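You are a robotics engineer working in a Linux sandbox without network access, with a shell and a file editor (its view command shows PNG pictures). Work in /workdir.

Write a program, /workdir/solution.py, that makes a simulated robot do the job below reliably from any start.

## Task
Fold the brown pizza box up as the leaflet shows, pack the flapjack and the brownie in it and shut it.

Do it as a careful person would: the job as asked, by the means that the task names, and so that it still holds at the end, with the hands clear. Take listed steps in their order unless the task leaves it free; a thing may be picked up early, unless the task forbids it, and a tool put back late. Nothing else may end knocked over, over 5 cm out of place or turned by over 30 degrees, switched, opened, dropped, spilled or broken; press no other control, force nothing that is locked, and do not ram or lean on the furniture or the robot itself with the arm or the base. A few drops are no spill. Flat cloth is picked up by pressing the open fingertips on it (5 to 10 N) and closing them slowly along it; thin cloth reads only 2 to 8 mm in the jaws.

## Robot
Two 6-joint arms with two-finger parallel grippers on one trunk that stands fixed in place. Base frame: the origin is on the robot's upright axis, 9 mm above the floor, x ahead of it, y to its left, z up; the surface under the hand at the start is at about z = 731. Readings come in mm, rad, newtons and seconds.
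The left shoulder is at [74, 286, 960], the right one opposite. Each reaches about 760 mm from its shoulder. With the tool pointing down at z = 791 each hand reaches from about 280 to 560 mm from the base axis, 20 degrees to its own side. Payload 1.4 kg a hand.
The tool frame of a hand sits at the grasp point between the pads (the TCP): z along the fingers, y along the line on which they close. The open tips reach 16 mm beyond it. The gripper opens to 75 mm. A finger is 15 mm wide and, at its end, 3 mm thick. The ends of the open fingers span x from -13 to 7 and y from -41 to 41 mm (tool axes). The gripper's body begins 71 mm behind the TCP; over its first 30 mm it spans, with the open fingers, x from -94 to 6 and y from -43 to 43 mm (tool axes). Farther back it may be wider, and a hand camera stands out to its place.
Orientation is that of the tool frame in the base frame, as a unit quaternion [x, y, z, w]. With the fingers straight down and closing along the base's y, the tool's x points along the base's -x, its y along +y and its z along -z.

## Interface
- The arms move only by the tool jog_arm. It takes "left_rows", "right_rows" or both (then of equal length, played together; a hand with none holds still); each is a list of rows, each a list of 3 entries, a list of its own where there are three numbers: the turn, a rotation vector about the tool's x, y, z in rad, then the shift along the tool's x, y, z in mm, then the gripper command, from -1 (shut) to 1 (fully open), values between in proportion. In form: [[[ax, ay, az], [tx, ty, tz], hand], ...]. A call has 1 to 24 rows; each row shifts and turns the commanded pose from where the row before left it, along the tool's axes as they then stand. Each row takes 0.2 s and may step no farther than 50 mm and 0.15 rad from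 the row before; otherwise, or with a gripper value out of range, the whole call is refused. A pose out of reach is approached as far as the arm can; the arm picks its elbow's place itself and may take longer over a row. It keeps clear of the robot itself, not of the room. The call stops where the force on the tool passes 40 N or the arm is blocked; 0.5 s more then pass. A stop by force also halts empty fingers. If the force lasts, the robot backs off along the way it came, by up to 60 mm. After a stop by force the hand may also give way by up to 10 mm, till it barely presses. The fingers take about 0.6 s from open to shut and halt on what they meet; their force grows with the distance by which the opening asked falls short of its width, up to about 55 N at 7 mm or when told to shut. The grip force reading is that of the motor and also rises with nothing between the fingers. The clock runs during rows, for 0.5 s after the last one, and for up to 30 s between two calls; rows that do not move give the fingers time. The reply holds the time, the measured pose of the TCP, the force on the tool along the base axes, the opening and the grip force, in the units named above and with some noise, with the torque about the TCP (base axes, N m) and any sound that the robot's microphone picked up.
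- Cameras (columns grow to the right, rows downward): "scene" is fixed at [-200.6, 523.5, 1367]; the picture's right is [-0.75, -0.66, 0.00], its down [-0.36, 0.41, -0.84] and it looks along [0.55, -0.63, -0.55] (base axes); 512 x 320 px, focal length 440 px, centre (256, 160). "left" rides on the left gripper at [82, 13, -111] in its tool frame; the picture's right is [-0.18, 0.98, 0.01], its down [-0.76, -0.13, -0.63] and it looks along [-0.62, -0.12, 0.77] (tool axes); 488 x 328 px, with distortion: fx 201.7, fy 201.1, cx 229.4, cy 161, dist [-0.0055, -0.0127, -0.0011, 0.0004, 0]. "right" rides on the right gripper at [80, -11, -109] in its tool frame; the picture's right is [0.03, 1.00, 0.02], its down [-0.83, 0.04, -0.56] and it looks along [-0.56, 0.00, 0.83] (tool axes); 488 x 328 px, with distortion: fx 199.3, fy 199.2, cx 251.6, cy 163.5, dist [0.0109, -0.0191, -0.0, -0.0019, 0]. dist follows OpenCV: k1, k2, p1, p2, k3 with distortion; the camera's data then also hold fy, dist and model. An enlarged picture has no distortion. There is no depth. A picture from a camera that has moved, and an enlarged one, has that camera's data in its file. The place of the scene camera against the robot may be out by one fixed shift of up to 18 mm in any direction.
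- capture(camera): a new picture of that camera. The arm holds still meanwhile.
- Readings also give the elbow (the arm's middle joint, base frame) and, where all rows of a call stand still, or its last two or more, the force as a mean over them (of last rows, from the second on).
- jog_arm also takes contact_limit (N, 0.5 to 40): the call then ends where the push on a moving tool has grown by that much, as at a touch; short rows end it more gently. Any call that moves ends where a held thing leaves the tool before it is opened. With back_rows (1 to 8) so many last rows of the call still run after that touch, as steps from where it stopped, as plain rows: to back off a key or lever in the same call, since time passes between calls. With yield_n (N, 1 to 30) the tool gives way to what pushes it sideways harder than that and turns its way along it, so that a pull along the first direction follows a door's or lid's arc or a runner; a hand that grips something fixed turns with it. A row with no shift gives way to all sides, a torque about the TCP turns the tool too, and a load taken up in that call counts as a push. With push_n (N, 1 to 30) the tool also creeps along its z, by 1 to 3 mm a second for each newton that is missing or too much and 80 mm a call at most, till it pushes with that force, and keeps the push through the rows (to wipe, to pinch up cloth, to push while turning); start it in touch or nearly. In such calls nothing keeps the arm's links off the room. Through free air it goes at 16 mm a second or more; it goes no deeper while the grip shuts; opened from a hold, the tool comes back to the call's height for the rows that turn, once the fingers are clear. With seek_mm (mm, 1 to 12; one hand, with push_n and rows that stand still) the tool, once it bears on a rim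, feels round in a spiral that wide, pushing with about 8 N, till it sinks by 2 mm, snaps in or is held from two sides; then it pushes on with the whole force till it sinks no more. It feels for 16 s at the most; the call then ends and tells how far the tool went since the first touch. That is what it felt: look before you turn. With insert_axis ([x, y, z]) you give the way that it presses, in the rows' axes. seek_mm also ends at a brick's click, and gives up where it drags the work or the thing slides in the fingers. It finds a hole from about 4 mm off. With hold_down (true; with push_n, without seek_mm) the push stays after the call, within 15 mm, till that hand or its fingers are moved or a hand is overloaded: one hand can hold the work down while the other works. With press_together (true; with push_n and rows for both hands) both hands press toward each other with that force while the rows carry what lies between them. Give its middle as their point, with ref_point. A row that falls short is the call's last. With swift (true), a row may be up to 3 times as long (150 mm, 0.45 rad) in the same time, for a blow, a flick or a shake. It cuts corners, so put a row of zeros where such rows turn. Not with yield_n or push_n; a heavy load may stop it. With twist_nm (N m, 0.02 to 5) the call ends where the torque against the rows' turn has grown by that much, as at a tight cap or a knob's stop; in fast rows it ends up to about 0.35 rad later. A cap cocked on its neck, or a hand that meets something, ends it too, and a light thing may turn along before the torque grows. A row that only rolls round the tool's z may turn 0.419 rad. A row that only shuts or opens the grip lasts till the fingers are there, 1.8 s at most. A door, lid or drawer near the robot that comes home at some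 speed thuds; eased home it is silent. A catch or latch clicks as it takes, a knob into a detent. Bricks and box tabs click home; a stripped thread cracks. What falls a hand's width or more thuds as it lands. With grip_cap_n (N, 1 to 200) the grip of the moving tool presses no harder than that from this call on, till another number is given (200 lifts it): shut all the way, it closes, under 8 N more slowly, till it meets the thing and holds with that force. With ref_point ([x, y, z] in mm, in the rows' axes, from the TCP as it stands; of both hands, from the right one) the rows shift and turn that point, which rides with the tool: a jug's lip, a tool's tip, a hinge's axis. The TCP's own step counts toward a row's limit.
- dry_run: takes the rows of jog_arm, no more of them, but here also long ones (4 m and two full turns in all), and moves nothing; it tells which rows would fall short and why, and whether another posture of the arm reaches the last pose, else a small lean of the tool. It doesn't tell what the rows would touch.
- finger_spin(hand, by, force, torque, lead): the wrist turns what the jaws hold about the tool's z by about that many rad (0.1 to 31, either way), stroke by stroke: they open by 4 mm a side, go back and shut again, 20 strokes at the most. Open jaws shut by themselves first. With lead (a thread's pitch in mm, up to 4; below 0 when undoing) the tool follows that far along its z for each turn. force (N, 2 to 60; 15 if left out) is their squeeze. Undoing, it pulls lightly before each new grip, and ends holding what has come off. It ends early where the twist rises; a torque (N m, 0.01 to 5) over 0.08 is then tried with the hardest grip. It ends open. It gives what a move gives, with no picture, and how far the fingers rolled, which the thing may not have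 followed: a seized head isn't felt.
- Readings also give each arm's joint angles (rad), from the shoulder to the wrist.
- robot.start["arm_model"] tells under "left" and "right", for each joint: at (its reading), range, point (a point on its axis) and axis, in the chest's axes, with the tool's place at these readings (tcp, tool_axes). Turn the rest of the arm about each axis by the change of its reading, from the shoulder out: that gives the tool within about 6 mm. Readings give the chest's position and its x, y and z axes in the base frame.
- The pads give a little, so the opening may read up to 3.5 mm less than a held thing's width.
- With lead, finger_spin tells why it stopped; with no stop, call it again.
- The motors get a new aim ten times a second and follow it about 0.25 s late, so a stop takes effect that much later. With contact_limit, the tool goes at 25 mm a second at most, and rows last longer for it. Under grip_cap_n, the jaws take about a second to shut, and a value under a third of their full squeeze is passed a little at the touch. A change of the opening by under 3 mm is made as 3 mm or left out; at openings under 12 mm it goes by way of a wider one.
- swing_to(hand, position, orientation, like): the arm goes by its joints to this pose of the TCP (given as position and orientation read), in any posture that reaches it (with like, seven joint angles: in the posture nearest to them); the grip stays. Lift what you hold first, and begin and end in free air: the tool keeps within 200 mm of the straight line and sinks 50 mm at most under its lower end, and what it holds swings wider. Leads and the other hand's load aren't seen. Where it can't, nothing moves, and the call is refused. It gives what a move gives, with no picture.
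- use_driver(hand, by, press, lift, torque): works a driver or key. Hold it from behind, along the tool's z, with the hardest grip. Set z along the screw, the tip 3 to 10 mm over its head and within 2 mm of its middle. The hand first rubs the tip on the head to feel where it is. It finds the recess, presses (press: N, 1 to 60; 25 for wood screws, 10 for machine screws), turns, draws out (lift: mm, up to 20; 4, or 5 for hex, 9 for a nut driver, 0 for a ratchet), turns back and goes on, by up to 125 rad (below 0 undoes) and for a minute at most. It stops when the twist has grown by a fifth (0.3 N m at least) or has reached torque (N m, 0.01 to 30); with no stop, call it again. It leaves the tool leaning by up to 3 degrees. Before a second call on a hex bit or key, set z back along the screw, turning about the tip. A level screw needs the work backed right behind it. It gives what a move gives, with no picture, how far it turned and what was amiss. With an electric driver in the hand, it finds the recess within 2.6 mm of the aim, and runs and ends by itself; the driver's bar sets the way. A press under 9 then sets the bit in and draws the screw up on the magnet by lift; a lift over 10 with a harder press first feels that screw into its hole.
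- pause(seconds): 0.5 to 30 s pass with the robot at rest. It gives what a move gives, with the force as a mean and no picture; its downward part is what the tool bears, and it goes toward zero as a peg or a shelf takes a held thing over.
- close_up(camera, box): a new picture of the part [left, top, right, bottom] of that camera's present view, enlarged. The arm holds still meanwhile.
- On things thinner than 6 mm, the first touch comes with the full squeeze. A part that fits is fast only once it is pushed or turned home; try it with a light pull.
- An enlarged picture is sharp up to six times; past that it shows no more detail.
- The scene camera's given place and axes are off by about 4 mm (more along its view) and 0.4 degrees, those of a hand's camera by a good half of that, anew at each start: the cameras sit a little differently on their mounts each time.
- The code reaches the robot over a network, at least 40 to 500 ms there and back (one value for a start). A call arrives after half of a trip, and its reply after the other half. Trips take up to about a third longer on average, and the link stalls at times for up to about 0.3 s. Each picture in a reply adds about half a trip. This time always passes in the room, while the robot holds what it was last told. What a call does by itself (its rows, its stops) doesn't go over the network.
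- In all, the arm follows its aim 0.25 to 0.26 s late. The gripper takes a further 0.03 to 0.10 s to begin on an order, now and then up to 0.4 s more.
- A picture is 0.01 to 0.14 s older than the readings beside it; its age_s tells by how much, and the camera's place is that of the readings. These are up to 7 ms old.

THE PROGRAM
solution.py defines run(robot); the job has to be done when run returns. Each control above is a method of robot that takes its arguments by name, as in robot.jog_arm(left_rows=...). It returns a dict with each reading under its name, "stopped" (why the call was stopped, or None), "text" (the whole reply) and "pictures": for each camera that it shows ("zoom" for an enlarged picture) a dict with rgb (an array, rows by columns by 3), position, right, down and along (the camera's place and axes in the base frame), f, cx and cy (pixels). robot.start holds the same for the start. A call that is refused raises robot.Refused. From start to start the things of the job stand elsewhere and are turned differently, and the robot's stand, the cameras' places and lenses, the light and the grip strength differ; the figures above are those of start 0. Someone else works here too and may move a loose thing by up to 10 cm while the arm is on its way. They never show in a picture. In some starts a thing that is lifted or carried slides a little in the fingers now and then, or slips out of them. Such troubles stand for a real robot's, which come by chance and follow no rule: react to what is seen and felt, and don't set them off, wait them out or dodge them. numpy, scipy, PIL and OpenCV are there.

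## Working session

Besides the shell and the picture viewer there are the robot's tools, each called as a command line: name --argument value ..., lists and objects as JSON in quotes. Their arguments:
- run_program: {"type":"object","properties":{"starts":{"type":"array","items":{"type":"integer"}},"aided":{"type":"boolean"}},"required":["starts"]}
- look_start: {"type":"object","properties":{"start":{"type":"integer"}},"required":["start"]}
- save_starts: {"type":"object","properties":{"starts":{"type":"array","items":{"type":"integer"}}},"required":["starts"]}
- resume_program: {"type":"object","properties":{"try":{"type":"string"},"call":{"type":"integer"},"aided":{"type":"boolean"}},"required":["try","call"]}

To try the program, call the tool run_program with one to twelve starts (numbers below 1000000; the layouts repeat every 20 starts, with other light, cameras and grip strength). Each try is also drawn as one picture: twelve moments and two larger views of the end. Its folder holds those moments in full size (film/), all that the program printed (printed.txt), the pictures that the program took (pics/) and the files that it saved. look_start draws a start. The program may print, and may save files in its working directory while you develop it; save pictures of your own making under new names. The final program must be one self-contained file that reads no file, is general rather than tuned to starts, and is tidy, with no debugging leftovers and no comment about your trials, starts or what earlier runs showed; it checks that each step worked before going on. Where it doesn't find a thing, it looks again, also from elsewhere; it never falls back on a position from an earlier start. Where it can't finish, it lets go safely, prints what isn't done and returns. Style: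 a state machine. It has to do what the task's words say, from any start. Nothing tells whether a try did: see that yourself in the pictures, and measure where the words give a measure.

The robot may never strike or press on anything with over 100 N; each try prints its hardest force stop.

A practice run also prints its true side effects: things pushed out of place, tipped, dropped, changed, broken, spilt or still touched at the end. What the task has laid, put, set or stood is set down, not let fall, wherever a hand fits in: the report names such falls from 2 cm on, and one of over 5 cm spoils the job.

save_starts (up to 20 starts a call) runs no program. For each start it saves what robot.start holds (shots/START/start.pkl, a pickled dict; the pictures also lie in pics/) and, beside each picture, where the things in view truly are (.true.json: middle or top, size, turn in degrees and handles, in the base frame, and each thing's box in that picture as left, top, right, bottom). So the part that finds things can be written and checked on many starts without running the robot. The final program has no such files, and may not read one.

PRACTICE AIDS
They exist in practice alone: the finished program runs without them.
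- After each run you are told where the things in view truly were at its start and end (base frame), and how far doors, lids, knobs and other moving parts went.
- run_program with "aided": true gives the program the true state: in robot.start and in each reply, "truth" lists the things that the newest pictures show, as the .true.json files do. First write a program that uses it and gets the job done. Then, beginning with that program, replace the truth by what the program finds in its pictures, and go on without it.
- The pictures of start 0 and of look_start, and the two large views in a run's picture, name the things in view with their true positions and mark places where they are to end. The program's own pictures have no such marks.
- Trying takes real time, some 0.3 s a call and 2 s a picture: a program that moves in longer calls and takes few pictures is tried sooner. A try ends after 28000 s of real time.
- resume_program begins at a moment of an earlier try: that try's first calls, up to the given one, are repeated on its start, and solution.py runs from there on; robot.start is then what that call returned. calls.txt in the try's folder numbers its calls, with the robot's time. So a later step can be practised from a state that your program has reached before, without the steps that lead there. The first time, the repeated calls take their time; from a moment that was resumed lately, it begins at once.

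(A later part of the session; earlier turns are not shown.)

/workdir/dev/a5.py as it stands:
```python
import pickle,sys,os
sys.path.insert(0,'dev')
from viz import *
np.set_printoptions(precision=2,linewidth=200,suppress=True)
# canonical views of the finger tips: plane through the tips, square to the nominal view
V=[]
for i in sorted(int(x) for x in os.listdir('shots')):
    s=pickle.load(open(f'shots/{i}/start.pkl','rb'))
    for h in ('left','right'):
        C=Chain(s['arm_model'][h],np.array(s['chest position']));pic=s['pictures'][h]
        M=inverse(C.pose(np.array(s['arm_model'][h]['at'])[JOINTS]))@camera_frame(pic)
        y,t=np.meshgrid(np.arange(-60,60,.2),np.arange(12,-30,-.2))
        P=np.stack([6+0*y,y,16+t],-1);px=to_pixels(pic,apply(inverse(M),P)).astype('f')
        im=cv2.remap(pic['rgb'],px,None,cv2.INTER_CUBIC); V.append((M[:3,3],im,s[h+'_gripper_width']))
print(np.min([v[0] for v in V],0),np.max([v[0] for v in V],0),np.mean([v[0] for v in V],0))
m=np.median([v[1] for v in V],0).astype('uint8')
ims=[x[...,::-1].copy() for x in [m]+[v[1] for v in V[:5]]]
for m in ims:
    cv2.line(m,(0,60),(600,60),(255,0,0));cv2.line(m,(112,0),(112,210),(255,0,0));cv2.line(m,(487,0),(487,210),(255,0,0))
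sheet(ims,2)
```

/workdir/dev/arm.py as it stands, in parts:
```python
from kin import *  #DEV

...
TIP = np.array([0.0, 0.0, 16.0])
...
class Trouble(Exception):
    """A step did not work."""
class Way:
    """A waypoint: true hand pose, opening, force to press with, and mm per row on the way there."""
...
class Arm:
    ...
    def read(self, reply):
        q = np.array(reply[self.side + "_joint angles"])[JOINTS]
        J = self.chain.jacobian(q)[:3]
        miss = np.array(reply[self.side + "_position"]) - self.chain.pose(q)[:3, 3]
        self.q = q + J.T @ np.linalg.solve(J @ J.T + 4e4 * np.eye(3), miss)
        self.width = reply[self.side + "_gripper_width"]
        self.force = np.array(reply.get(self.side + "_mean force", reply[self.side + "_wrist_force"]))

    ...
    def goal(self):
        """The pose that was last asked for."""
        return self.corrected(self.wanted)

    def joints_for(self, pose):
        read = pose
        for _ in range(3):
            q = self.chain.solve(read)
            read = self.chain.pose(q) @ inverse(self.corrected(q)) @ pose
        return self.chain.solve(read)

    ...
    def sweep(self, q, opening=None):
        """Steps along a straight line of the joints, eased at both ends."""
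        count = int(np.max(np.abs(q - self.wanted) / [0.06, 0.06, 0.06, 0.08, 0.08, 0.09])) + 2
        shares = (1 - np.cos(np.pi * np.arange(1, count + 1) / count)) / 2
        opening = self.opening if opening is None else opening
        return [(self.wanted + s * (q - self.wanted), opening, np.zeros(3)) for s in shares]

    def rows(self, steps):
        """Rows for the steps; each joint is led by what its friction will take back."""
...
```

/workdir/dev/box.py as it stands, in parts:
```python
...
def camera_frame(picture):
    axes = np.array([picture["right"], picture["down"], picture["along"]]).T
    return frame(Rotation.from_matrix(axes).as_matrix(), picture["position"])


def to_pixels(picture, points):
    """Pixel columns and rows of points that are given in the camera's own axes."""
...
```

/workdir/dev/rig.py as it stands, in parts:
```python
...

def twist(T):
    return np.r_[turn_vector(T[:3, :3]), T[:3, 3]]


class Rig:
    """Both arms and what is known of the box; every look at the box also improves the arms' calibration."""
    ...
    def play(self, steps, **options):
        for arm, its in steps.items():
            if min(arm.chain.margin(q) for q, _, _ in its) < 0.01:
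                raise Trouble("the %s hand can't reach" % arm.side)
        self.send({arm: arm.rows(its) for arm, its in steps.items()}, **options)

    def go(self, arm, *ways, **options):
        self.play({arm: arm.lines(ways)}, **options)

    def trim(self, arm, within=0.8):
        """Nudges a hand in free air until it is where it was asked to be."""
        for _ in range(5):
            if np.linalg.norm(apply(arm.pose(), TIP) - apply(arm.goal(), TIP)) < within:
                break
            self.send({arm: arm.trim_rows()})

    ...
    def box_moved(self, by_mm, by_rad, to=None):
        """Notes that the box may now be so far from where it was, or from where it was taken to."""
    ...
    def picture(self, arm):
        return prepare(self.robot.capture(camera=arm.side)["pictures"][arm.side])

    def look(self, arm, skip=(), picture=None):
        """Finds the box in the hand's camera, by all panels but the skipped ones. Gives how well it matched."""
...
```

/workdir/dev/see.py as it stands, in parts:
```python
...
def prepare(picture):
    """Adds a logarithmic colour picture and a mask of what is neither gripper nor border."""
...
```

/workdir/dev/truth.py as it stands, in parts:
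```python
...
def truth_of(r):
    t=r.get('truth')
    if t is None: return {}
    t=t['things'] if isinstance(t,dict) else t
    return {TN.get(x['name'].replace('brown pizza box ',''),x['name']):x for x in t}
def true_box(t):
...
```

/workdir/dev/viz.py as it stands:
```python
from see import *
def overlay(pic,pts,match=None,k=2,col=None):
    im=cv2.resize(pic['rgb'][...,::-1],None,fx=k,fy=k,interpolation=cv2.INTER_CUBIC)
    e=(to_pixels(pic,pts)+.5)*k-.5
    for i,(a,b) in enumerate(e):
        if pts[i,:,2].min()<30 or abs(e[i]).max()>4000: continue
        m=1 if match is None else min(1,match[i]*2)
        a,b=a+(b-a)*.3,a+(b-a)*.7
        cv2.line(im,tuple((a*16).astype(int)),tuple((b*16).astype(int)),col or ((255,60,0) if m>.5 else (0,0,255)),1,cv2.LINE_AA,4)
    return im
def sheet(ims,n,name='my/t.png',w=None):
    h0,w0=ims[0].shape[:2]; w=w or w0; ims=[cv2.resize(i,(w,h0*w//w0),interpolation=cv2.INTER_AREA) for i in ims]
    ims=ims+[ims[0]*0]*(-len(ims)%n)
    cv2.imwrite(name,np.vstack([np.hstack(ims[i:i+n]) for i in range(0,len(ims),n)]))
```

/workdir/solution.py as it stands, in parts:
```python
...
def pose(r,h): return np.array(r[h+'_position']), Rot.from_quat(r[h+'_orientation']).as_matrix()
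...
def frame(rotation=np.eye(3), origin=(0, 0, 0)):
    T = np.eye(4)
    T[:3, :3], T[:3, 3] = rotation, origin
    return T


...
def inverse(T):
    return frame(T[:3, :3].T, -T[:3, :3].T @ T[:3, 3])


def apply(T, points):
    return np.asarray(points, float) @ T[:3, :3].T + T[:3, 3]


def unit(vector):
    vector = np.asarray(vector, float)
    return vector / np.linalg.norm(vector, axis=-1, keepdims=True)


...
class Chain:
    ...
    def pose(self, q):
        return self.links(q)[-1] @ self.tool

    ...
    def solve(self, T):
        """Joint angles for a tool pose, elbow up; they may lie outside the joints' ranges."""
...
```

View /workdir/my/t.png

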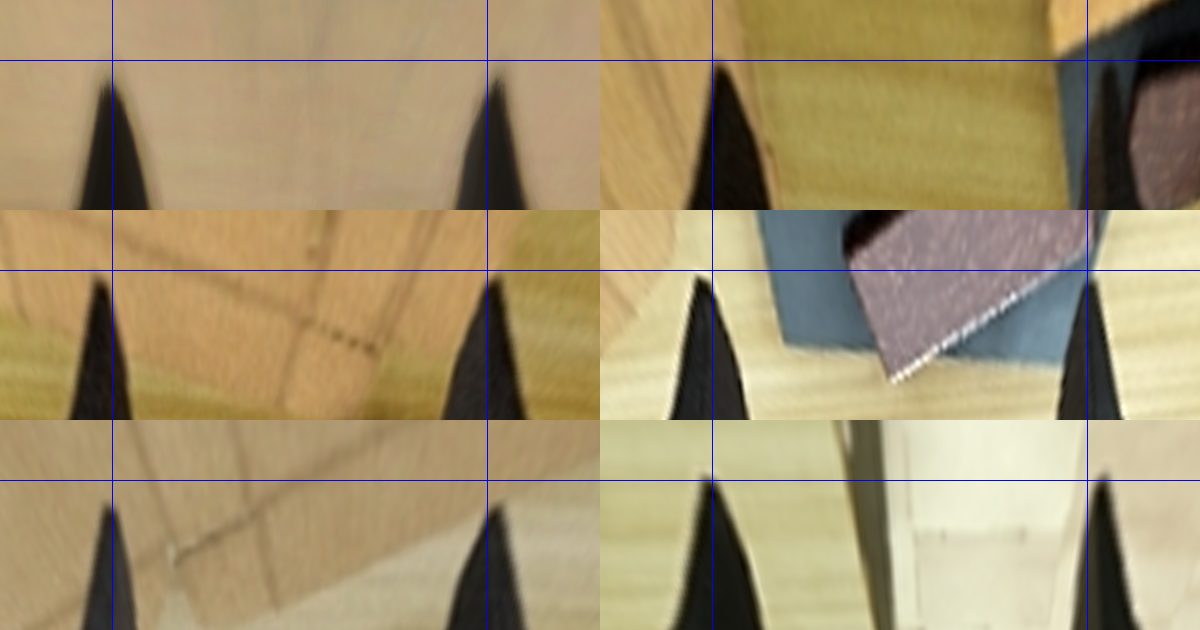

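```bash
cd /workdir; cat >> dev/rig.py <<'E'

    def zoom(self, arm, points, border):
        """Enlarged picture of the part of the hand camera's view that holds these points (hand axes)."""
        whole = self.robot.start["pictures"][arm.side]
        pixels = to_pixels(whole, apply(inverse(arm.lens), points))
        size = np.array(whole["rgb"].shape[1::-1])
        box = np.r_[np.clip(pixels.min(0) - border, 0, size - 40), np.clip(pixels.max(0) + border, 40, size)]
        picture = prepare(self.robot.close_up(camera=arm.side, box=box.astype(int).tolist())["pictures"]["zoom"])
        return picture

    def find_fingertips(self, arm):
        """Sets the camera's place on the hand by where it sees the open fingertips against a light ground."""
        tips = np.array([[5.2, s * (arm.width / 2 + 1.2), 15.0] for s in (-1, 1)])
        picture = self.zoom(arm, tips, 22)
        ys, zs = np.arange(-9, 9, 0.1), np.arange(9, -12, -0.1)
        rays = []
        for tip in tips:
            grid = tip + np.stack(np.broadcast_arrays(0, ys[None], zs[:, None]), -1)
            pixels = to_pixels(picture, apply(inverse(arm.mount), grid)).astype(np.float32)
            red = cv2.remap(picture["rgb"][..., 0], pixels, None, cv2.INTER_LINEAR)
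            low, high = np.percentile(red[-30:], 8), np.median(red[:60])
            labels, _ = ndimage.label(red < (low + high) / 2)
            finger = labels == labels[-1, red[-1].argmin()]
            top = finger.any(1).argmax()
            if high < 1.8 * low + 10 or not 5 < top < len(zs) - 30 or finger[top + 12].sum() > 60:
                return False
            rays.append(unit(tip + [0, ys[finger[top + 12]].mean(), zs[top]] - arm.mount[:3, 3]))
        across_rays = [np.eye(3) - np.outer(ray, ray) for ray in rays]
        arm.lens[:3, 3] = np.linalg.solve(sum(across_rays) + 0.02 * np.eye(3),
                                          sum(A @ tip for A, tip in zip(across_rays, tips)) + 0.02 * arm.mount[:3, 3])
        debug("lens", arm.side, arm.lens[:3, 3] - arm.mount[:3, 3], np.degrees(twist(inverse(arm.chain.pose(arm.q) @ arm.mount) @ camera_frame(picture))[:3]))  #DEV
        return True
E
cat > dev/dbg.py <<'E'
from truth import *  #DEV
from viz import *  #DEV
from rig import *  #DEV
import pickle, os
np.set_printoptions(precision=1, suppress=True, linewidth=200)
_DBG={'n':0,'txt':[],'robot':None}
def debug(*a,overlay=None):
    R=_DBG['robot']; tag='[%d]'%(len(R.log)-1 if R else 0)
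    if overlay is not None:
        _DBG['n']+=1; tag+=' ov%03d'%_DBG['n']
        cv2.imwrite('ov%03d.jpg'%_DBG['n'],globals()['overlay'](*overlay))
    _DBG['txt'].append(' '.join(map(str,(tag,)+a)))
    if R is None: print(_DBG['txt'][-1])
class Log:
    def __init__(s,robot): s.r=robot; s.start=robot.start; s.Refused=robot.Refused; s.log=[('start',{},robot.start)]
    def __getattr__(s,n):
        if n.startswith('__'): raise AttributeError(n)
        def f(**k):
            r=getattr(s.r,n)(**k); s.log.append((n,k,{**r,'pictures':{c:dict(p) for c,p in r.get('pictures',{}).items()}})); return r
        return f
def run(robot):
    robot=_DBG['robot']=Log(robot)
    try: main(robot)
    finally:
        pickle.dump(robot.log,open('log.pkl','wb')); open('debug.txt','w').write('\n'.join(_DBG['txt'])+'\n')
def snap(rig,P,w=60,tag=''):
    s=rig.robot.start['pictures']['scene']; P=apply(rig.box(),P); c=apply(inverse(camera_frame(s)),P)
    x,y=to_pixels(s,c); w=w*s['f']/c[2]
    r=rig.robot.close_up(camera='scene',box=[max(0,int(x-w)),max(0,int(y-w*.625)),min(512,int(x+w)),min(320,int(y+w*.625))])
    _DBG['n']+=1; im=r['pictures']['zoom']['rgb'][...,::-1]; im=(255*(im/255.)**.8).astype('uint8'); cv2.putText(im,'%d %s'%(_DBG['n'],tag),(5,20),0,.6,(255,0,0),2); cv2.imwrite('sn%03d.jpg'%_DBG['n'],im)
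    tell(rig,'sn%03d '%_DBG['n']+tag)
def tell(rig,tag='',arm=None):
    t=truth_of(rig.robot.log[-1][2]); o=[]
    if 'floor' in t:
        B,ang=true_box(t); B0=_DBG.setdefault('B0',B); d=inverse(B0)@B
        o=['box',d[:3,3],round(np.degrees(np.arctan2(d[1,0],d[0,0])),1),'tilt',t['floor'].get('tilt'),{k:round(v) for k,v in ang.items() if abs(v)>=1}]
    if arm is not None:
        I=inverse(rig.box()); o+=['tip',apply(I@arm.pose(),TIP),'err',apply(I@arm.pose(),TIP)-apply(I@arm.goal(),TIP),'F',I[:3,:3]@arm.force,'lag',((arm.aim-arm.q)*1000).round(0),'w',arm.width]
    debug(tag,*o)
def hand(point,z,x,at=TIP):
    z=unit(z); y=unit(np.cross(z,x)); R=np.c_[np.cross(y,z),y,z]
    return frame(R,np.array(point,float)-R@np.array(at,float))
def aided_setup(robot):
    rig=Rig(robot); B,_=true_box(truth_of(robot.start)); _DBG['B0']=B; rig.table=B[2,3]
    rig.box_moved(3,.01,to=[B[0,3],B[1,3],np.arctan2(B[1,0],B[0,0])])
    L,R=rig.arms; park=np.array([-.1,.1,1.6,1.3,1.57,0])
    def view(arm,p,z,x):
        rig.play({arm:arm.sweep(arm.joints_for(rig.box()@hand(p,z,x)))},rest=2); rig.look(arm)
    rig.play({L:L.sweep(park),R:R.sweep(R.joints_for(B@hand((0,0,170),(0,0,-1),(-1,-.3,0))))},rest=2)
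    rig.find_fingertips(R); rig.look(R)
    view(R,(40,30,90),(-.3,-.2,-1),(-.2,-1,0)); view(R,(20,-150,90),(0,.3,-1),(-.3,1,0)); view(R,(90,-40,70),(.2,0,-1),(-1,0,0)); view(R,(-60,0,70),(.3,-.2,-1),(0,-1,0))
    rig.play({R:R.sweep(park)})
    rig.play({L:L.sweep(L.joints_for(B@hand((0,60,150),(.1,-.3,-1),(-.4,1,0))))},rest=2)
    rig.find_fingertips(L); rig.look(L)
    view(L,(20,80,80),(0,-.3,-1),(-1,.2,0)); view(L,(-50,60,80),(.2,-.2,-1),(1,1,0)); view(L,(0,40,50),(.15,-.35,-1),(-.3,1,0))
    return rig
E
cat > build.py <<'E'
import sys,re
parts=['kin','box','see','arm','rig','truth','viz','dbg']+sys.argv[1:]
out=[]
for p in parts:
    out+=[l for l in open(f'dev/{p}.py') if not re.match(r'from (%s) import'%'|'.join(parts),l)]+['\n\n']
open('solution.py','w').write(''.join(out))
import py_compile; py_compile.compile('solution.py',doraise=True)
E
cat > dev/e3.py <<'E'
def main(robot):
    rig=aided_setup(robot); L,R=rig.arms; B=rig.box()
    H=lambda z:B@hand((-20,70,z),(.15,-.5,-1),(-.3,1,0))
    rig.go(L,Way(H(20),0),Way(H(3),step=4)); tell(rig,'hold0',L)
    for f in (3,6,10): rig.go(L,Way(H(3),push=(0,0,-f)),rest=2); tell(rig,'hold%d'%f,L)
    z=(-.18,.3,-1); x=(0,-1,0)
    s=np.sign(np.cross(z,x)[0]); at=(0,s*37.5,16)
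    E=lambda u,h:B@hand((u,-70,h),z,x,at=(4,s*37.5,16))
    rig.play({R:R.sweep(R.joints_for(E(142,80)))}); rig.go(R,Way(E(142,15))); rig.trim(R); rig.look(R); B=rig.box()
    rig.go(R,Way(E(142,10))); rig.trim(R); tell(rig,'above',R)
    rig.go(R,Way(E(142,0),step=3)); tell(rig,'down',R)
    rig.go(R,Way(E(142,0),push=(0,0,-3))); tell(rig,'press',R)
    rig.go(R,Way(E(134.5,0),push=(0,0,-2),step=2),Way(E(134.5,0),push=(-4,0,-1),step=2)); tell(rig,'touch',R); snap(rig,(120,-70,10),110)
    last=0
    for a in (5,10,20,30,45,60,75,90):
        W=[Way(E(86.5+48*np.cos(t),48*np.sin(t)),push=np.array([-np.cos(t),0,-np.sin(t)])*4,step=3) for t in np.radians(np.arange(last+5,a+1,5))]
        last=a; rig.go(R,*W); tell(rig,'arc %d'%a,R)
        if a in (10,45,90): snap(rig,(100,-70,20),130)
    for u,h in ((95,47),(110,47),(130,47)): rig.go(R,Way(E(u,h),step=4)); tell(rig,'back',R)
    snap(rig,(100,-70,20),130); robot.pause(seconds=10); snap(rig,(0,0,20),300)
E
python3 build.py e3
```

```text
(no output)
```

run_program --starts '[6]' --aided true

```text
start 6: the program crashed; ended at 5 s after 3 calls; force stops 0; side effects: none; picture: runs/007_start6/film.png
truly, at the start (base frame, mm): brown pizza box middle [342.0, -195.0, 739.0], turned 177.0 degrees; flapjack middle [415.0, 131.0, 757.0], turned -98.0 degrees; brown pizza box inside top [341.0, -197.0, 740.0], turned 177.0 degrees; brownie middle [321.0, 99.0, 757.0], turned 96.0 degrees; tray bake board middle [360.0, 117.0, 742.0], turned -82.0 degrees; brown pizza box right side middle [231.0, -189.0, 739.0], turned to 0.0 degrees (shut 90.0, open 0.0); brown pizza box front wall middle [348.0, -80.0, 739.0], turned to -0.0 degrees (shut 90.0, open 0.0); brown pizza box left side middle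 [452.0, -201.0, 739.0], turned to 0.0 degrees (shut 90.0, open 0.0); brown pizza box back wall middle [335.0, -311.0, 739.0], turned to -0.0 degrees (shut 90.0, open 0.0); brown pizza box wall top middle [350.0, -52.0, 739.0], turned to -0.0 degrees (shut 90.0, open 0.0); brown pizza box inner wall middle [351.0, -25.0, 739.0], turned to 0.0 degrees (shut 90.0, open 0.0); brown pizza box right front ear middle [238.0, -72.0, 739.0], turned to -0.0 degrees (shut 90.0, open 0.0); brown pizza box right back ear middle [225.0, -304.0, 739.0], turned to 0.0 degrees (shut 90.0, open 0.0); brown pizza box left front ear middle [459.0, -84.0, 739.0], turned to -0.0 degrees (shut 90.0, open 0.0); brown pizza box left back ear middle [445.0, -316.0, 739.0], turned to 0.0 degrees (shut 90.0, open 0.0); brown pizza box lid middle [329.0, -421.0, 739.0], turned to 0.0 degrees (shut 90.0, open 0.0)
truly, at the end (base frame, mm): brown pizza box middle [342.0, -195.0, 739.0], turned 177.0 degrees; flapjack middle [415.0, 131.0, 757.0], turned -98.0 degrees; brown pizza box inside top [341.0, -197.0, 740.0], turned 177.0 degrees; brownie middle [321.0, 99.0, 757.0], turned 96.0 degrees; brown pizza box right side middle [231.0, -189.0, 739.0], turned to 0.0 degrees (shut 90.0, open 0.0); brown pizza box front wall middle [348.0, -80.0, 739.0], turned to -0.0 degrees (shut 90.0, open 0.0); brown pizza box left side middle [452.0, -201.0, 739.0], turned to 0.0 degrees (shut 90.0, open 0.0); brown pizza box back wall middle [335.0, -311.0, 739.0], turned to -0.0 degrees (shut 90.0, open 0.0); brown pizza box wall top middle [350.0, -52.0, 739.0], turned to -0.0 degrees (shut 90.0, open 0.0); brown pizza box right front ear middle [238.0, -72.0, 739.0], turned to -0.0 degrees (shut 90.0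, open 0.0); brown pizza box left front ear middle [459.0, -84.0, 739.0], turned to -0.0 degrees (shut 90.0, open 0.0); brown pizza box right back ear middle [225.0, -304.0, 739.0], turned to 0.0 degrees (shut 90.0, open 0.0); brown pizza box inner wall middle [351.0, -25.0, 739.0], turned to 0.0 degrees (shut 90.0, open 0.0); brown pizza box left back ear middle [445.0, -316.0, 739.0], turned to 0.0 degrees (shut 90.0, open 0.0); brown pizza box lid middle [329.0, -421.0, 739.0], turned to 0.0 degrees (shut 90.0, open 0.0); brown pizza box right lid wing middle [228.0, -419.0, 739.0], turned to 0.0 degrees (shut 90.0, open 0.0)
truly, parts that move: brown pizza box right side turns from 90 (shut) to 0 (open) degrees: 0 at the start, 0 to 0 on the way, 0 at the end; brown pizza box front wall turns from 90 (shut) to 0 (open) degrees: -0 at the start, -0 to -0 on the way, -0 at the end; brown pizza box left side turns from 90 (shut) to 0 (open) degrees: 0 at the start, 0 to 0 on the way, 0 at the end; brown pizza box back wall turns from 90 (shut) to 0 (open) degrees: -0 at the start, -0 to -0 on the way, -0 at the end; brown pizza box wall top turns from 90 (shut) to 0 (open) degrees: -0 at the start, -0 to -0 on the way, -0 at the end; brown pizza box inner wall turns from 90 (shut) to 0 (open) degrees: 0 at the start, 0 to 0 on the way, 0 at the end; brown pizza box right front ear turns from 90 (shut) to 0 (open) degrees: -0 at the start, -0 to -0 on the way, -0 at the end; brown pizza box right back ear turns from 90 (shut) to 0 (open) degrees: 0 at the start, 0 to 0 on the way, 0 at the end
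Traceback (most recent call last):
  File "solution.py", line 707, in run
    try: main(robot)
         ~~~~^^^^^^^
  File "solution.py", line 744, in main
    rig=aided_setup(robot); L,R=rig.arms; B=rig.box()
  File "solution.py", line 735, in aided_setup
    view(R,(40,30,90),(-.3,-.2,-1),(-.2,-1,0)); view(R,(20,-150,90),(0,.3,-1),(-.3,1,0)); view(R,(90,-40,70),(.2,0,-1),(-1,0,0)); view(R,(-60,0,70),(.3,-.2,-1),(0,-1,0))
    ~~~~^^^^^^^^^^^^^^^^^^^^^^^^^^^^^^^^^^^^^^
  File "solution.py", line 732, in view
    rig.play({arm:arm.sweep(arm.joints_for(rig.box()@hand(p,z,x)))},rest=2); rig.look(arm)
    ~~~~~~~~^^^^^^^^^^^^^^^^^^^^^^^^^^^^^^^^^^^^^^^^^^^^^^^^^^^^^^^^^^^^^^^
  File "solution.py", line 529, in play
    raise Trouble("the %s hand can't reach" % arm.side)
<run_path>.Trouble: the right hand can't reach
```

```bash
cd /workdir; cat > show.py <<'E'
import sys,glob,cv2,os,numpy as np
# usage: show.py [run-dir-glob|-] pattern|numbers cols width
sys.path.insert(0,'dev')
from viz import sheet
d=sorted(glob.glob('runs/*' if sys.argv[1]=='-' else 'runs/*'+sys.argv[1]))[-1]
a=sys.argv[2]
fs=sorted(glob.glob(d+'/'+a+'*.jpg')) if a in('sn','ov') else [glob.glob(d+'/??%03d.jpg'%int(n))[0] for n in a.split(',')]
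sheet([cv2.imread(f) for f in fs],int(sys.argv[3]),w=int(sys.argv[4]))
E
cat $(ls -d runs/* | tail -1)/debug.txt; python3 show.py - sn 3 480
```

```text
[2] lens right [  6.2   3.5 -13.4] [-0.  0. -0.]
[3] ov001 look right 138 0.51 [-0.7 -4.3  5.6] [-4.1  4.5 17.3]Traceback (most recent call last):
  File "/workdir/show.py", line 8, in <module>
    sheet([cv2.imread(f) for f in fs],int(sys.argv[3]),w=int(sys.argv[4]))
    ~~~~~^^^^^^^^^^^^^^^^^^^^^^^^^^^^^^^^^^^^^^^^^^^^^^^^^^^^^^^^^^^^^^^^^
  File "/workdir/dev/viz.py", line 12, in sheet
    h0,w0=ims[0].shape[:2]; w=w or w0; ims=[cv2.resize(i,(w,h0*w//w0),interpolation=cv2.INTER_AREA) for i in ims]
          ~~~^^^
IndexError: list index out of range
```

```bash
cd /workdir; which gcc g++ cc; cat > dev/a6.py <<'E'
import sys; sys.path.insert(0,'dev')
from dbg import *
L=pickle.load(open('runs/007_start6/log.pkl','rb'));s=L[0][2]
a=Arm('right',s); print(L[2][1],{k:v for k,v in L[2][2]['pictures']['zoom'].items() if k!='rgb'},L[1][2]['right_gripper_width'],'truth' in L[1][2])
ims=[]
for pic in (L[2][2]['pictures']['zoom'],L[3][2]['pictures']['right']):
    y,t=np.meshgrid(np.arange(-60,60,.2),np.arange(12,-20,-.2))
    px=to_pixels(pic,apply(inverse(a.mount),np.stack([6+0*y,y,16+t],-1))).astype('f')
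    ims.append(cv2.remap(pic['rgb'],px,None,cv2.INTER_CUBIC)[...,::-1].copy())
for m in ims:
    cv2.line(m,(0,60),(600,60),(255,0,0));cv2.line(m,(112,0),(112,210),(255,0,0));cv2.line(m,(487,0),(487,210),(255,0,0))
sheet(ims,1)
E
python3 dev/a6.py
```

```text
which: no gcc in (/usr/local/sbin:/usr/local/bin:/usr/sbin:/usr/bin:/sbin:/bin)
which: no g++ in (/usr/local/sbin:/usr/local/bin:/usr/sbin:/usr/bin:/sbin:/bin)
which: no cc in (/usr/local/sbin:/usr/local/bin:/usr/sbin:/usr/bin:/sbin:/bin)
Traceback (most recent call last):
  File "/workdir/dev/a6.py", line 4, in <module>
    a=Arm('right',s); print(L[2][1],{k:v for k,v in L[2][2]['pictures']['zoom'].items() if k!='rgb'},L[1][2]['right_gripper_width'],'truth' in L[1][2])
  File "/workdir/dev/arm.py", line 36, in __init__
    self.mount = inverse(self.chain.pose(self.aim)) @ camera_frame(start["pictures"][side])
                                                      ^^^^^^^^^^^^
NameError: name 'camera_frame' is not defined
```

View /workdir/my/t.png

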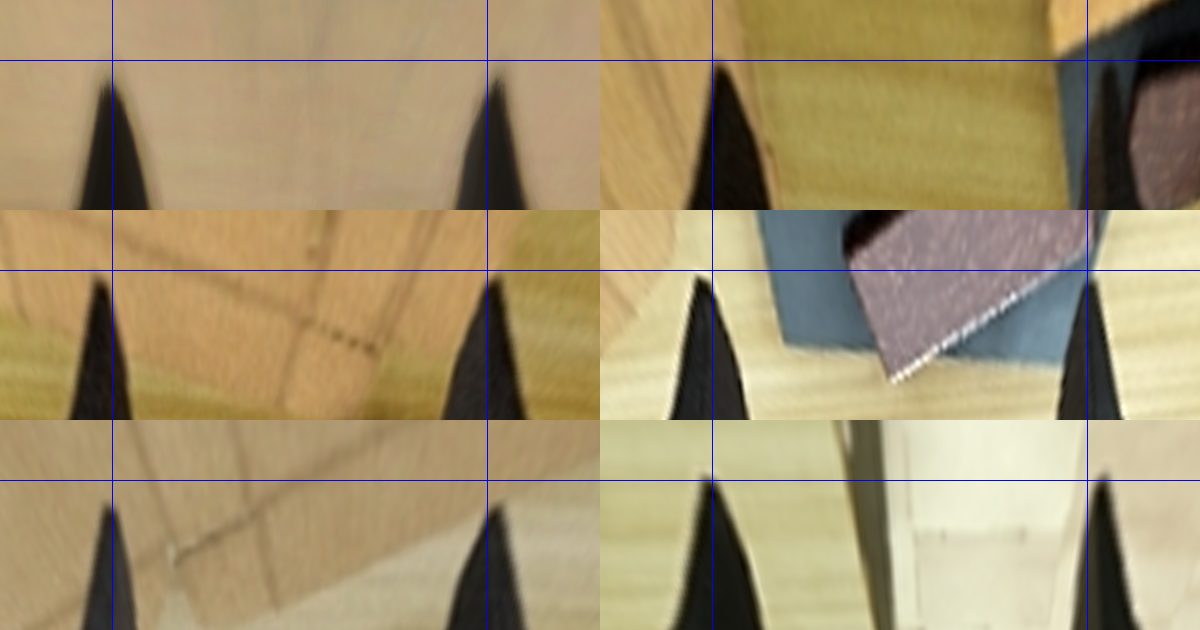

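```bash
cd /workdir; sed -i 's/^from kin import \*  #DEV/from box import *  #DEV/' dev/arm.py; python3 dev/a6.py; python3 - <<'E'
import cv2,numpy as np
im=cv2.imread('/workdir/my/t.png')[...,2]
for o in (0,160):
  for r in (80,90,100,120):
    d=np.flatnonzero(np.diff((im[o+r]<110).astype(int))); print(o,r,[round(x*.2-60,1) for x in d if x not in(111,112,486,487)])
E
```

```text
{'camera': 'right', 'box': [153, 129, 297, 174]} {'position': array([ 263.1, -218.8, 1027.8]), 'right': array([-0.3,  0.9,  0.1]), 'down': array([0.8, 0.2, 0.6]), 'along': array([ 0.5,  0.3, -0.8]), 'f': 629.3, 'cx': 315.7, 'cy': 216.3, 'age_s': 0.033} 75.0 True
0 80 [np.float64(-54.4), np.float64(-39.8), np.float64(-36.0), np.float64(37.0), np.float64(41.0), np.float64(55.2)]
0 90 [np.float64(-53.8), np.float64(-40.2), np.float64(-35.4), np.float64(36.4), np.float64(41.4), np.float64(54.4)]
0 100 [np.float64(-53.2), np.float64(-40.6), np.float64(-35.0), np.float64(35.6), np.float64(41.8), np.float64(53.8)]
0 120 [np.float64(-52.2), np.float64(-41.2), np.float64(-33.8), np.float64(34.4), np.float64(42.4), np.float64(52.6)]
160 80 [np.float64(-39.6), np.float64(-36.4), np.float64(40.8)]
160 90 [np.float64(-40.0), np.float64(-35.8), np.float64(36.6), np.float64(41.0)]
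160 100 [np.float64(-40.2), np.float64(-35.2), np.float64(35.8), np.float64(41.4)]
160 120 [np.float64(-40.8), np.float64(-34.2), np.float64(34.6), np.float64(42.0)]
```

```bash
cd /workdir; cat > dev/a6.py <<'E'
import sys; sys.path.insert(0,'dev')
from dbg import *
import rig as RG; RG.debug=debug
L=pickle.load(open('runs/007_start6/log.pkl','rb'));s=L[0][2]
class Rp:
    start=s
    def close_up(self,**k): return L[2][2]
r=Rig(Rp()); r.right.read(L[1][2])
import sys
def tr(f,e,a):
    if f.f_code.co_name=='find_fingertips':
        if e=='line' and 'top' in f.f_locals and 'rays.append' in open('dev/rig.py').readlines()[f.f_lineno-1]:
            l=f.f_locals; print(l['low'],l['high'],l['top'],l['ys'][l['finger'][l['top']+12]][[0,-1]],l['tip'])
        return tr
sys.settrace(tr); r.find_fingertips(r.right)
E
python3 dev/a6.py
```

```text
59.0 223.0 77 [-1.1  1.9] [  5.2 -38.7  15. ]
57.0 224.0 38 [-8.1 -5.1] [ 5.2 38.7 15. ]
[0] lens right [  6.2   3.5 -13.4] [-0.  0. -0.]
```

```bash
cd /workdir; python3 - <<'E'
import re
s=open('dev/a5.py').read()
s=s.replace("np.arange(-60,60,.2),np.arange(12,-30,-.2)","np.arange(-90,90,.25),np.arange(4,-96,-.25)")
s=s[:s.index("ims=[")]+"""
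m=(255*(m/255.)**.6).astype('uint8')[...,::-1].copy()
for y in range(-80,81,20): cv2.line(m,((y+90)*4,0),((y+90)*4,400),(255,0,0)); cv2.putText(m,str(y),((y+90)*4,12),0,.4,(0,0,255))
for z in range(0,-81,-20): cv2.line(m,(0,(20-z)*4),(720,(20-z)*4),(255,0,0)); cv2.putText(m,str(z),(0,(20-z)*4),0,.4,(0,0,255))
sheet([m],1)
"""
exec(s)
E
```

```text
[  75.24  -14.43 -113.35] [  89.51   14.9  -105.71] [  82.23    0.36 -109.4 ]
```

View /workdir/my/t.png

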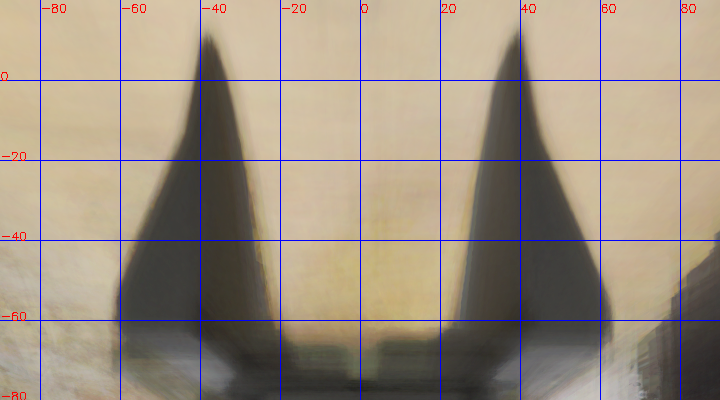

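```bash
cd /workdir; python3 - <<'E'
s=open('dev/rig.py').read()
a=s.index('    def find_fingertips')
s=s[:a]+'''    def find_fingertips(self, arm, pictures):
        """Sets the camera's place on the hand by where enlarged pictures on different grounds show the open tips."""
        ys, zs = np.arange(-9, 9, 0.1), np.arange(9, -12, -0.1)
        rays = []
        for tip in APEXES:
            grid = apply(inverse(arm.mount), tip + np.stack(np.broadcast_arrays(0, ys[None], zs[:, None]), -1))
            red = np.max([cv2.remap(p["rgb"][..., 0], to_pixels(p, grid).astype(np.float32), None, cv2.INTER_LINEAR)
                          for p in pictures], 0)
            low, high = np.percentile(red[-30:], 8), np.median(red[:60])
            labels, _ = ndimage.label(red < (low + high) / 2)
            finger = labels == labels[-1, red[-1].argmin()]
            top = finger.any(1).argmax()
            if high < 1.8 * low + 10 or not 5 < top < len(zs) - 30 or finger[top + 12].sum() > 50:
                return False
            rays.append(unit(tip + [0, ys[finger[top + 12]].mean(), zs[top]] - arm.mount[:3, 3]))
        square = [np.eye(3) - np.outer(ray, ray) for ray in rays]
        lens = np.linalg.solve(sum(square) + 0.02 * np.eye(3),
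                               sum(A @ tip for A, tip in zip(square, APEXES)) + 0.02 * arm.mount[:3, 3])
        debug("lens", arm.side, lens - arm.mount[:3, 3])  #DEV
        if np.linalg.norm(lens - arm.mount[:3, 3]) > 9:
            return False
        arm.lens[:3, 3] = lens
        return True
'''
s=s.replace('def twist(T)','APEXES = np.array([[5.2, -38.6, 15.0], [5.2, 38.6, 15.0]])\n\n\ndef twist(T)')
s=s.replace('''raise Trouble("the %s hand can't reach" % arm.side)''','''debug(min((q for q, _, _ in its), key=arm.chain.margin).round(2).tolist())  #DEV
                raise Trouble("the %s hand can't reach" % arm.side)''')
open('dev/rig.py','w').write(s)
s=open('dev/dbg.py').read()
a=s.index('    def view(')
s=s[:a]+'''    def view(arm,p,z,x):
        rig.play({arm:arm.sweep(arm.joints_for(rig.box()@hand(p,z,x)))},rest=2)
    rig.play({L:L.sweep(park)})
    for arm,V in ((R,[((0,-40,150),(0,0,-1),(-1,-.8,0)),((0,0,170),(0,0,-1),(-1,-.3,0)),((20,30,80),(-.1,-.2,-1),(-.2,-1,0)),((20,-150,90),(0,.2,-1),(-.3,1,0)),((90,-40,70),(.2,0,-1),(-1,0,0)),((-60,0,70),(.3,-.2,-1),(0,-1,0))]),
                  (L,[((0,100,120),(.1,-.3,-1),(-.8,1,0)),((0,60,150),(.1,-.4,-1),(-.4,1,0)),((20,80,80),(0,-.4,-1),(-1,.2,0)),((-50,60,80),(.2,-.2,-1),(1,1,0)),((0,40,50),(.15,-.4,-1),(-.3,1,0))])):
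        pics=[]
        for i,v in enumerate(V):
            view(arm,*v)
            if i<2: pics.append(rig.zoom(arm,APEXES,22))
            if i==1: rig.find_fingertips(arm,pics)
            if i: rig.look(arm)
        if arm is R: rig.play({R:R.sweep(park)})
    return rig
'''
open('dev/dbg.py','w').write(s)
E
cat > mock.py <<'E'
import sys,pickle,json,runpy,traceback,numpy as np
G=runpy.run_path('solution.py'); g=G['main'].__globals__
class Mock:
    class Refused(Exception): pass
    def __init__(s,i):
        s.start=pickle.load(open(f'shots/{i}/start.pkl','rb')); t={}
        for c in ('scene','right','left'): t.update({x['name']:x for x in json.load(open(f'shots/{i}/pics/000_{c}.true.json'))['things']})
        s.start['truth']=list(t.values()); s.log=[('start',{},s.start)]
    def pause(s,**k): pass
N=[0]
def send(self,rows,rest=1,**o):
    N[0]+=max(map(len,rows.values()))+rest
    for a in self.arms: a.q=a.wanted.copy(); a.width=a.opening
R=g['Rig']; R.send=send; R.look=lambda *a,**k:1; R.zoom=lambda *a,**k:0; R.find_fingertips=lambda *a:True; R.trim=lambda *a,**k:0
g['snap']=g['tell']=lambda *a,**k:0
for i in sys.argv[1:]:
    N[0]=0
    try: g['main'](Mock(int(i))); print(i,'ok',N[0]*.2,'s')
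    except g['Trouble'] as e: print(i,e,[f.line[:150] for f in traceback.extract_tb(e.__traceback__)[1:3]])
E
python3 build.py e3; python3 mock.py 6
```

```text
6 ok 68.8 s
```

run_program --starts '[6]' --aided true

```text
start 6: the program ran to its end; ended at 133 s after 67 calls; force stops 0; side effects: bake box is still touched; picture: runs/008_start6/film.png
truly, at the start (base frame, mm): brown pizza box middle [342.0, -195.0, 739.0], turned 177.0 degrees; flapjack middle [415.0, 131.0, 757.0], turned -98.0 degrees; brown pizza box inside top [341.0, -197.0, 740.0], turned 177.0 degrees; brownie middle [321.0, 99.0, 757.0], turned 96.0 degrees; tray bake board middle [360.0, 117.0, 742.0], turned -82.0 degrees; brown pizza box right side middle [231.0, -189.0, 739.0], turned to 0.0 degrees (shut 90.0, open 0.0); brown pizza box front wall middle [348.0, -80.0, 739.0], turned to -0.0 degrees (shut 90.0, open 0.0); brown pizza box left side middle [452.0, -201.0, 739.0], turned to 0.0 degrees (shut 90.0, open 0.0); brown pizza box back wall middle [335.0, -311.0, 739.0], turned to -0.0 degrees (shut 90.0, open 0.0); brown pizza box wall top middle [350.0, -52.0, 739.0], turned to -0.0 degrees (shut 90.0, open 0.0); brown pizza box inner wall middle [351.0, -25.0, 739.0], turned to 0.0 degrees (shut 90.0, open 0.0); brown pizza box right front ear middle [238.0, -72.0, 739.0], turned to -0.0 degrees (shut 90.0, open 0.0); brown pizza box right back ear middle [225.0, -304.0, 739.0], turned to 0.0 degrees (shut 90.0, open 0.0); brown pizza box left front ear middle [459.0, -84.0, 739.0], turned to -0.0 degrees (shut 90.0, open 0.0); brown pizza box left back ear middle [445.0, -316.0, 739.0], turned to 0.0 degrees (shut 90.0, open 0.0); brown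 pizza box lid middle [329.0, -421.0, 739.0], turned to 0.0 degrees (shut 90.0, open 0.0)
truly, at the end (base frame, mm): brown pizza box middle [338.0, -197.0, 739.0], turned 175.0 degrees; flapjack middle [415.0, 131.0, 757.0], turned -98.0 degrees; brown pizza box inside top [338.0, -198.0, 740.0], turned 175.0 degrees; brownie middle [321.0, 99.0, 757.0], turned 96.0 degrees; brown pizza box front wall middle [348.0, -81.0, 739.0], turned to 0.0 degrees (shut 90.0, open 0.0); brown pizza box wall top middle [351.0, -54.0, 739.0], turned to -0.0 degrees (shut 90.0, open 0.0); brown pizza box left back ear middle [438.0, -321.0, 739.0], turned to 0.0 degrees (shut 90.0, open 0.0); brown pizza box left side middle [449.0, -206.0, 739.0], turned to 1.2 degrees (shut 90.0, open 0.0); brown pizza box right front ear middle [238.0, -70.0, 739.0], turned to 0.0 degrees (shut 90.0, open 0.0); brown pizza box inner wall middle [353.0, -27.0, 739.0], turned to -0.0 degrees (shut 90.0, open 0.0); brown pizza box right side middle [228.0, -187.0, 739.0], turned to 0.0 degrees (shut 90.0, open 0.0); brown pizza box back wall middle [328.0, -312.0, 739.0], turned to -0.0 degrees (shut 90.0, open 0.0); brown pizza box left front ear middle [459.0, -89.0, 739.0], turned to 0.0 degrees (shut 90.0, open 0.0); brown pizza box left lid wing middle [419.0, -434.0, 739.0], turned to 0.0 degrees (shut 90.0, open 0.0); brown pizza box lid middle [319.0, -422.0, 739.0], turned to 0.0 degrees (shut 90.0, open 0.0); brown pizza box right back ear middle [218.0, -302.0, 739.0], turned to -0.0 degrees (shut 90.0, open 0.0)
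truly, parts that move: brown pizza box right side turns from 90 (shut) to 0 (open) degrees: 0 at the start, 0 to 0 on the way, 0 at the end; brown pizza box front wall turns from 90 (shut) to 0 (open) degrees: -0 at the start, -0 to -0 on the way, 0 at the end; brown pizza box left side turns from 90 (shut) to 0 (open) degrees: 0 at the start, 0 to 3 on the way, 1.2 at the end; brown pizza box back wall turns from 90 (shut) to 0 (open) degrees: -0 at the start, -0 to -0 on the way, -0 at the end; brown pizza box wall top turns from 90 (shut) to 0 (open) degrees: -0 at the start, -0 to -0 on the way, -0 at the end; brown pizza box inner wall turns from 90 (shut) to 0 (open) degrees: 0 at the start, 0 to 0 on the way, -0 at the end; brown pizza box right front ear turns from 90 (shut) to 0 (open) degrees: -0 at the start, -0 to -0 on the way, 0 at the end; brown pizza box right back ear turns from 90 (shut) to 0 (open) degrees: 0 at the start, 0 to 0 on the way, -0 at the end
```

```bash
cd /workdir; cat $(ls -d runs/* | tail -1)/debug.txt; python3 show.py - sn 3 480
```

```text
[5] lens right [-0.8 -0.6 -0.1]
[6] ov001 look right 142 0.51 [-0.8 -4.2  5.7] [3.4 8.5 4.6]
[8] ov002 look right 111 0.46 [-0.  -0.5  0.2] [1.3 1.2 3.5]
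[11] ov003 look right 108 0.62 [ 0.  -0.3 -0.3] [ 2.7  0.  -2.1]
[13] ov004 look right 88 0.61 [-0.1 -0.2 -0.2] [-0.7  0.4  0.3]
[15] ov005 look right 113 0.51 [0.3 0.4 0.2] [ 0.9  0.2 -0.5]
[20] lens left [-2.2  1.3 -0.6]
[21] ov006 look left 136 0.6 [-1.2 -4.   0.8] [ -8.5 -12.7  -1.5]
[23] ov007 look left 164 0.63 [0.2 0.1 0.2] [2.1 0.4 0.5]
[26] ov008 look left 143 0.65 [0.2 0.2 0. ] [ 0.2  0.9 -1.2]
[28] ov009 look left 118 0.6 [-0.1  0.1  0.1] [ 0.2 -0.4 -0.9]
[29] hold0 box [0. 0. 0.] -0.0 tilt 0 {} tip [-21.9  67.2   6.6] err [-1.9 -2.8  3.6] F [ 0.7 -1.3  3.3] lag [ -8.  28.  10.  -9. -12.  10.] w 0.0
[30] hold3 box [0. 0. 0.] -0.0 tilt 0 {} tip [-21.9  68.1   4.9] err [-1.9 -1.9  1.9] F [-0.6 -0.7  5.5] lag [-7. 42. 21.  6. -6.  9.] w 0.0
[31] hold6 box [0. 0. 0.] -0.0 tilt 0 {} tip [-21.9  68.5   4.6] err [-1.9 -1.5  1.5] F [-0.9  1.1  8.7] lag [-6. 60. 29. 24. -0.  9.] w 0.0
[32] hold10 box [0. 0. 0.] -0.0 tilt 0 {} tip [-21.9  69.4   3.7] err [-1.9 -0.6  0.6] F [-0.3  0.3 12.5] lag [-6. 82. 42. 46.  5. 10.] w 0.0
[40] ov010 look right 119 0.61 [ 0.  -0.1 -0. ] [ 1.6 -0.4  0.6]
[46] above box [-0. -0.  0.] -0.0 tilt 0 {} tip [103.8 -67.8  18.8] err [-1.5 -1.6  1.1] F [ 6.9 -0.3 -2.7] lag [  8. -34.  11. -17. -13.  -6.] w 75.0
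[47] down box [-0. -0.  0.] -0.0 tilt 0 {} tip [107.2 -66.8   9.7] err [ 1.8 -0.6  2. ] F [1.  0.1 2.3] lag [  7.  24.  14. -10. -13.  -6.] w 75.0
[48] press box [-0. -0.  0.] -0.0 tilt 0 {} tip [108.1 -67.2   8.6] err [ 2.7 -1.   0.9] F [2.6 0.1 5.4] lag [  7.  36.  19. -22. -10.  -9.] w 74.9
[49] touch box [ 0.1 -0.   0. ] -0.0 tilt 0 {} tip [101.5 -67.5   8.5] err [ 3.7 -1.3  0.7] F [ 6.8 -0.2  0.8] lag [ 10.  -0.  33.  95. -16.  19.] w 75.0
[50] sn011  box [ 0.1 -0.   0. ] -0.0 tilt 0 {}
[51] arc 5 box [-0.2 -0.1  0. ] -0.2 tilt 0 {} tip [ 95.7 -68.5   9.2] err [-1.9 -2.3 -2.7] F [ 5.8 -0.8 -2.7] lag [ 10. -12.  20. 111. -17.  17.] w 75.0
[52] arc 10 box [-0.2 -0.1  0. ] -0.2 tilt 0 {} tip [ 95.4 -68.8   9.2] err [-1.7 -2.6 -6.8] F [ 7.5 -0.9 -2.8] lag [ 11. -21.  23. 116. -17.  17.] w 75.0
[53] sn012  box [-0.2 -0.1  0. ] -0.2 tilt 0 {}
[54] arc 20 box [-2.4 -0.9 -0. ] -1.3 tilt 0 {'side+': 3} tip [ 92.  -71.   12.7] err [ -2.9  -4.8 -11.4] F [11.6 -0.1 -4.1] lag [ 10. -30.  30. 111. -28.  18.] w 75.0
[55] arc 30 box [-3.4 -1.3 -0.1] -1.8 tilt 0 {'side+': 1} tip [ 59.3 -72.2  22.1] err [-32.1  -6.   -9.6] F [ 8.5 -0.2 -3.3] lag [ 10. -37.  21.   3. -16.  14.] w 75.0
[56] arc 45 box [-3.4 -1.4 -0.1] -1.8 tilt 0 {'side+': 1} tip [ 55.3 -71.2  31.9] err [-28.5  -5.   -9.8] F [ 7.5 -0.7 -2.5] lag [  9. -36.  22.  -8. -14.  19.] w 75.0
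[57] sn013  box [-3.4 -1.4 -0.1] -1.8 tilt 0 {'side+': 1}
[58] arc 60 box [-3.4 -1.4 -0.1] -1.8 tilt 0 {'side+': 1} tip [ 55.2 -70.6  38.1] err [-18.7  -4.4 -11.1] F [ 8.2 -1.2 -1. ] lag [  9. -32.  17. -16. -14.  15.] w 75.0
[59] arc 75 box [-3.4 -1.4 -0.1] -1.8 tilt 0 {'side+': 1} tip [ 52.9 -69.6  42.6] err [ -9.3  -3.4 -11.5] F [ 8.4 -0.6 -1.8] lag [  9. -34.  21. -17. -13.  10.] w 75.0
[60] arc 90 box [-3.4 -1.4 -0.1] -1.8 tilt 0 {'side+': 1} tip [ 49.1 -68.   44.6] err [ -0.7  -1.8 -11.1] F [ 8.2 -0.5 -2.3] lag [  7. -31.  16. -14. -12.   9.] w 75.0
[61] sn014  box [-3.4 -1.4 -0.1] -1.8 tilt 0 {'side+': 1}
[62] back box [-3.4 -1.4 -0.1] -1.8 tilt 0 {'side+': 1} tip [ 56.9 -67.   53.3] err [-1.5 -0.9 -1.4] F [-7.   0.1  0.7] lag [ -5.  19. -21.  15. -14.  -2.] w 75.0
[63] back box [-3.4 -1.4 -0.1] -1.8 tilt 0 {'side+': 1} tip [ 71.8 -65.2  54.9] err [-1.6  1.   0.2] F [-8.3  0.7  0.8] lag [ -8.  23. -19.  11.  -9. -15.] w 75.0
[64] back box [-3.4 -1.4 -0.1] -1.8 tilt 0 {'side+': 1} tip [ 91.2 -65.1  54.8] err [-2.1  1.1  0.1] F [-9.3  0.6  0.5] lag [ -8.  26. -25.  15.  -4. -13.] w 75.0
[65] sn015  box [-3.4 -1.4 -0.1] -1.8 tilt 0 {'side+': 1}
[67] sn016  box [-3.3 -1.5 -0.1] -1.8 tilt 0 {'side+': 1}
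```

```bash
cd /workdir
python3 show.py - 11,13 2 512
```

```text
(no output)
```

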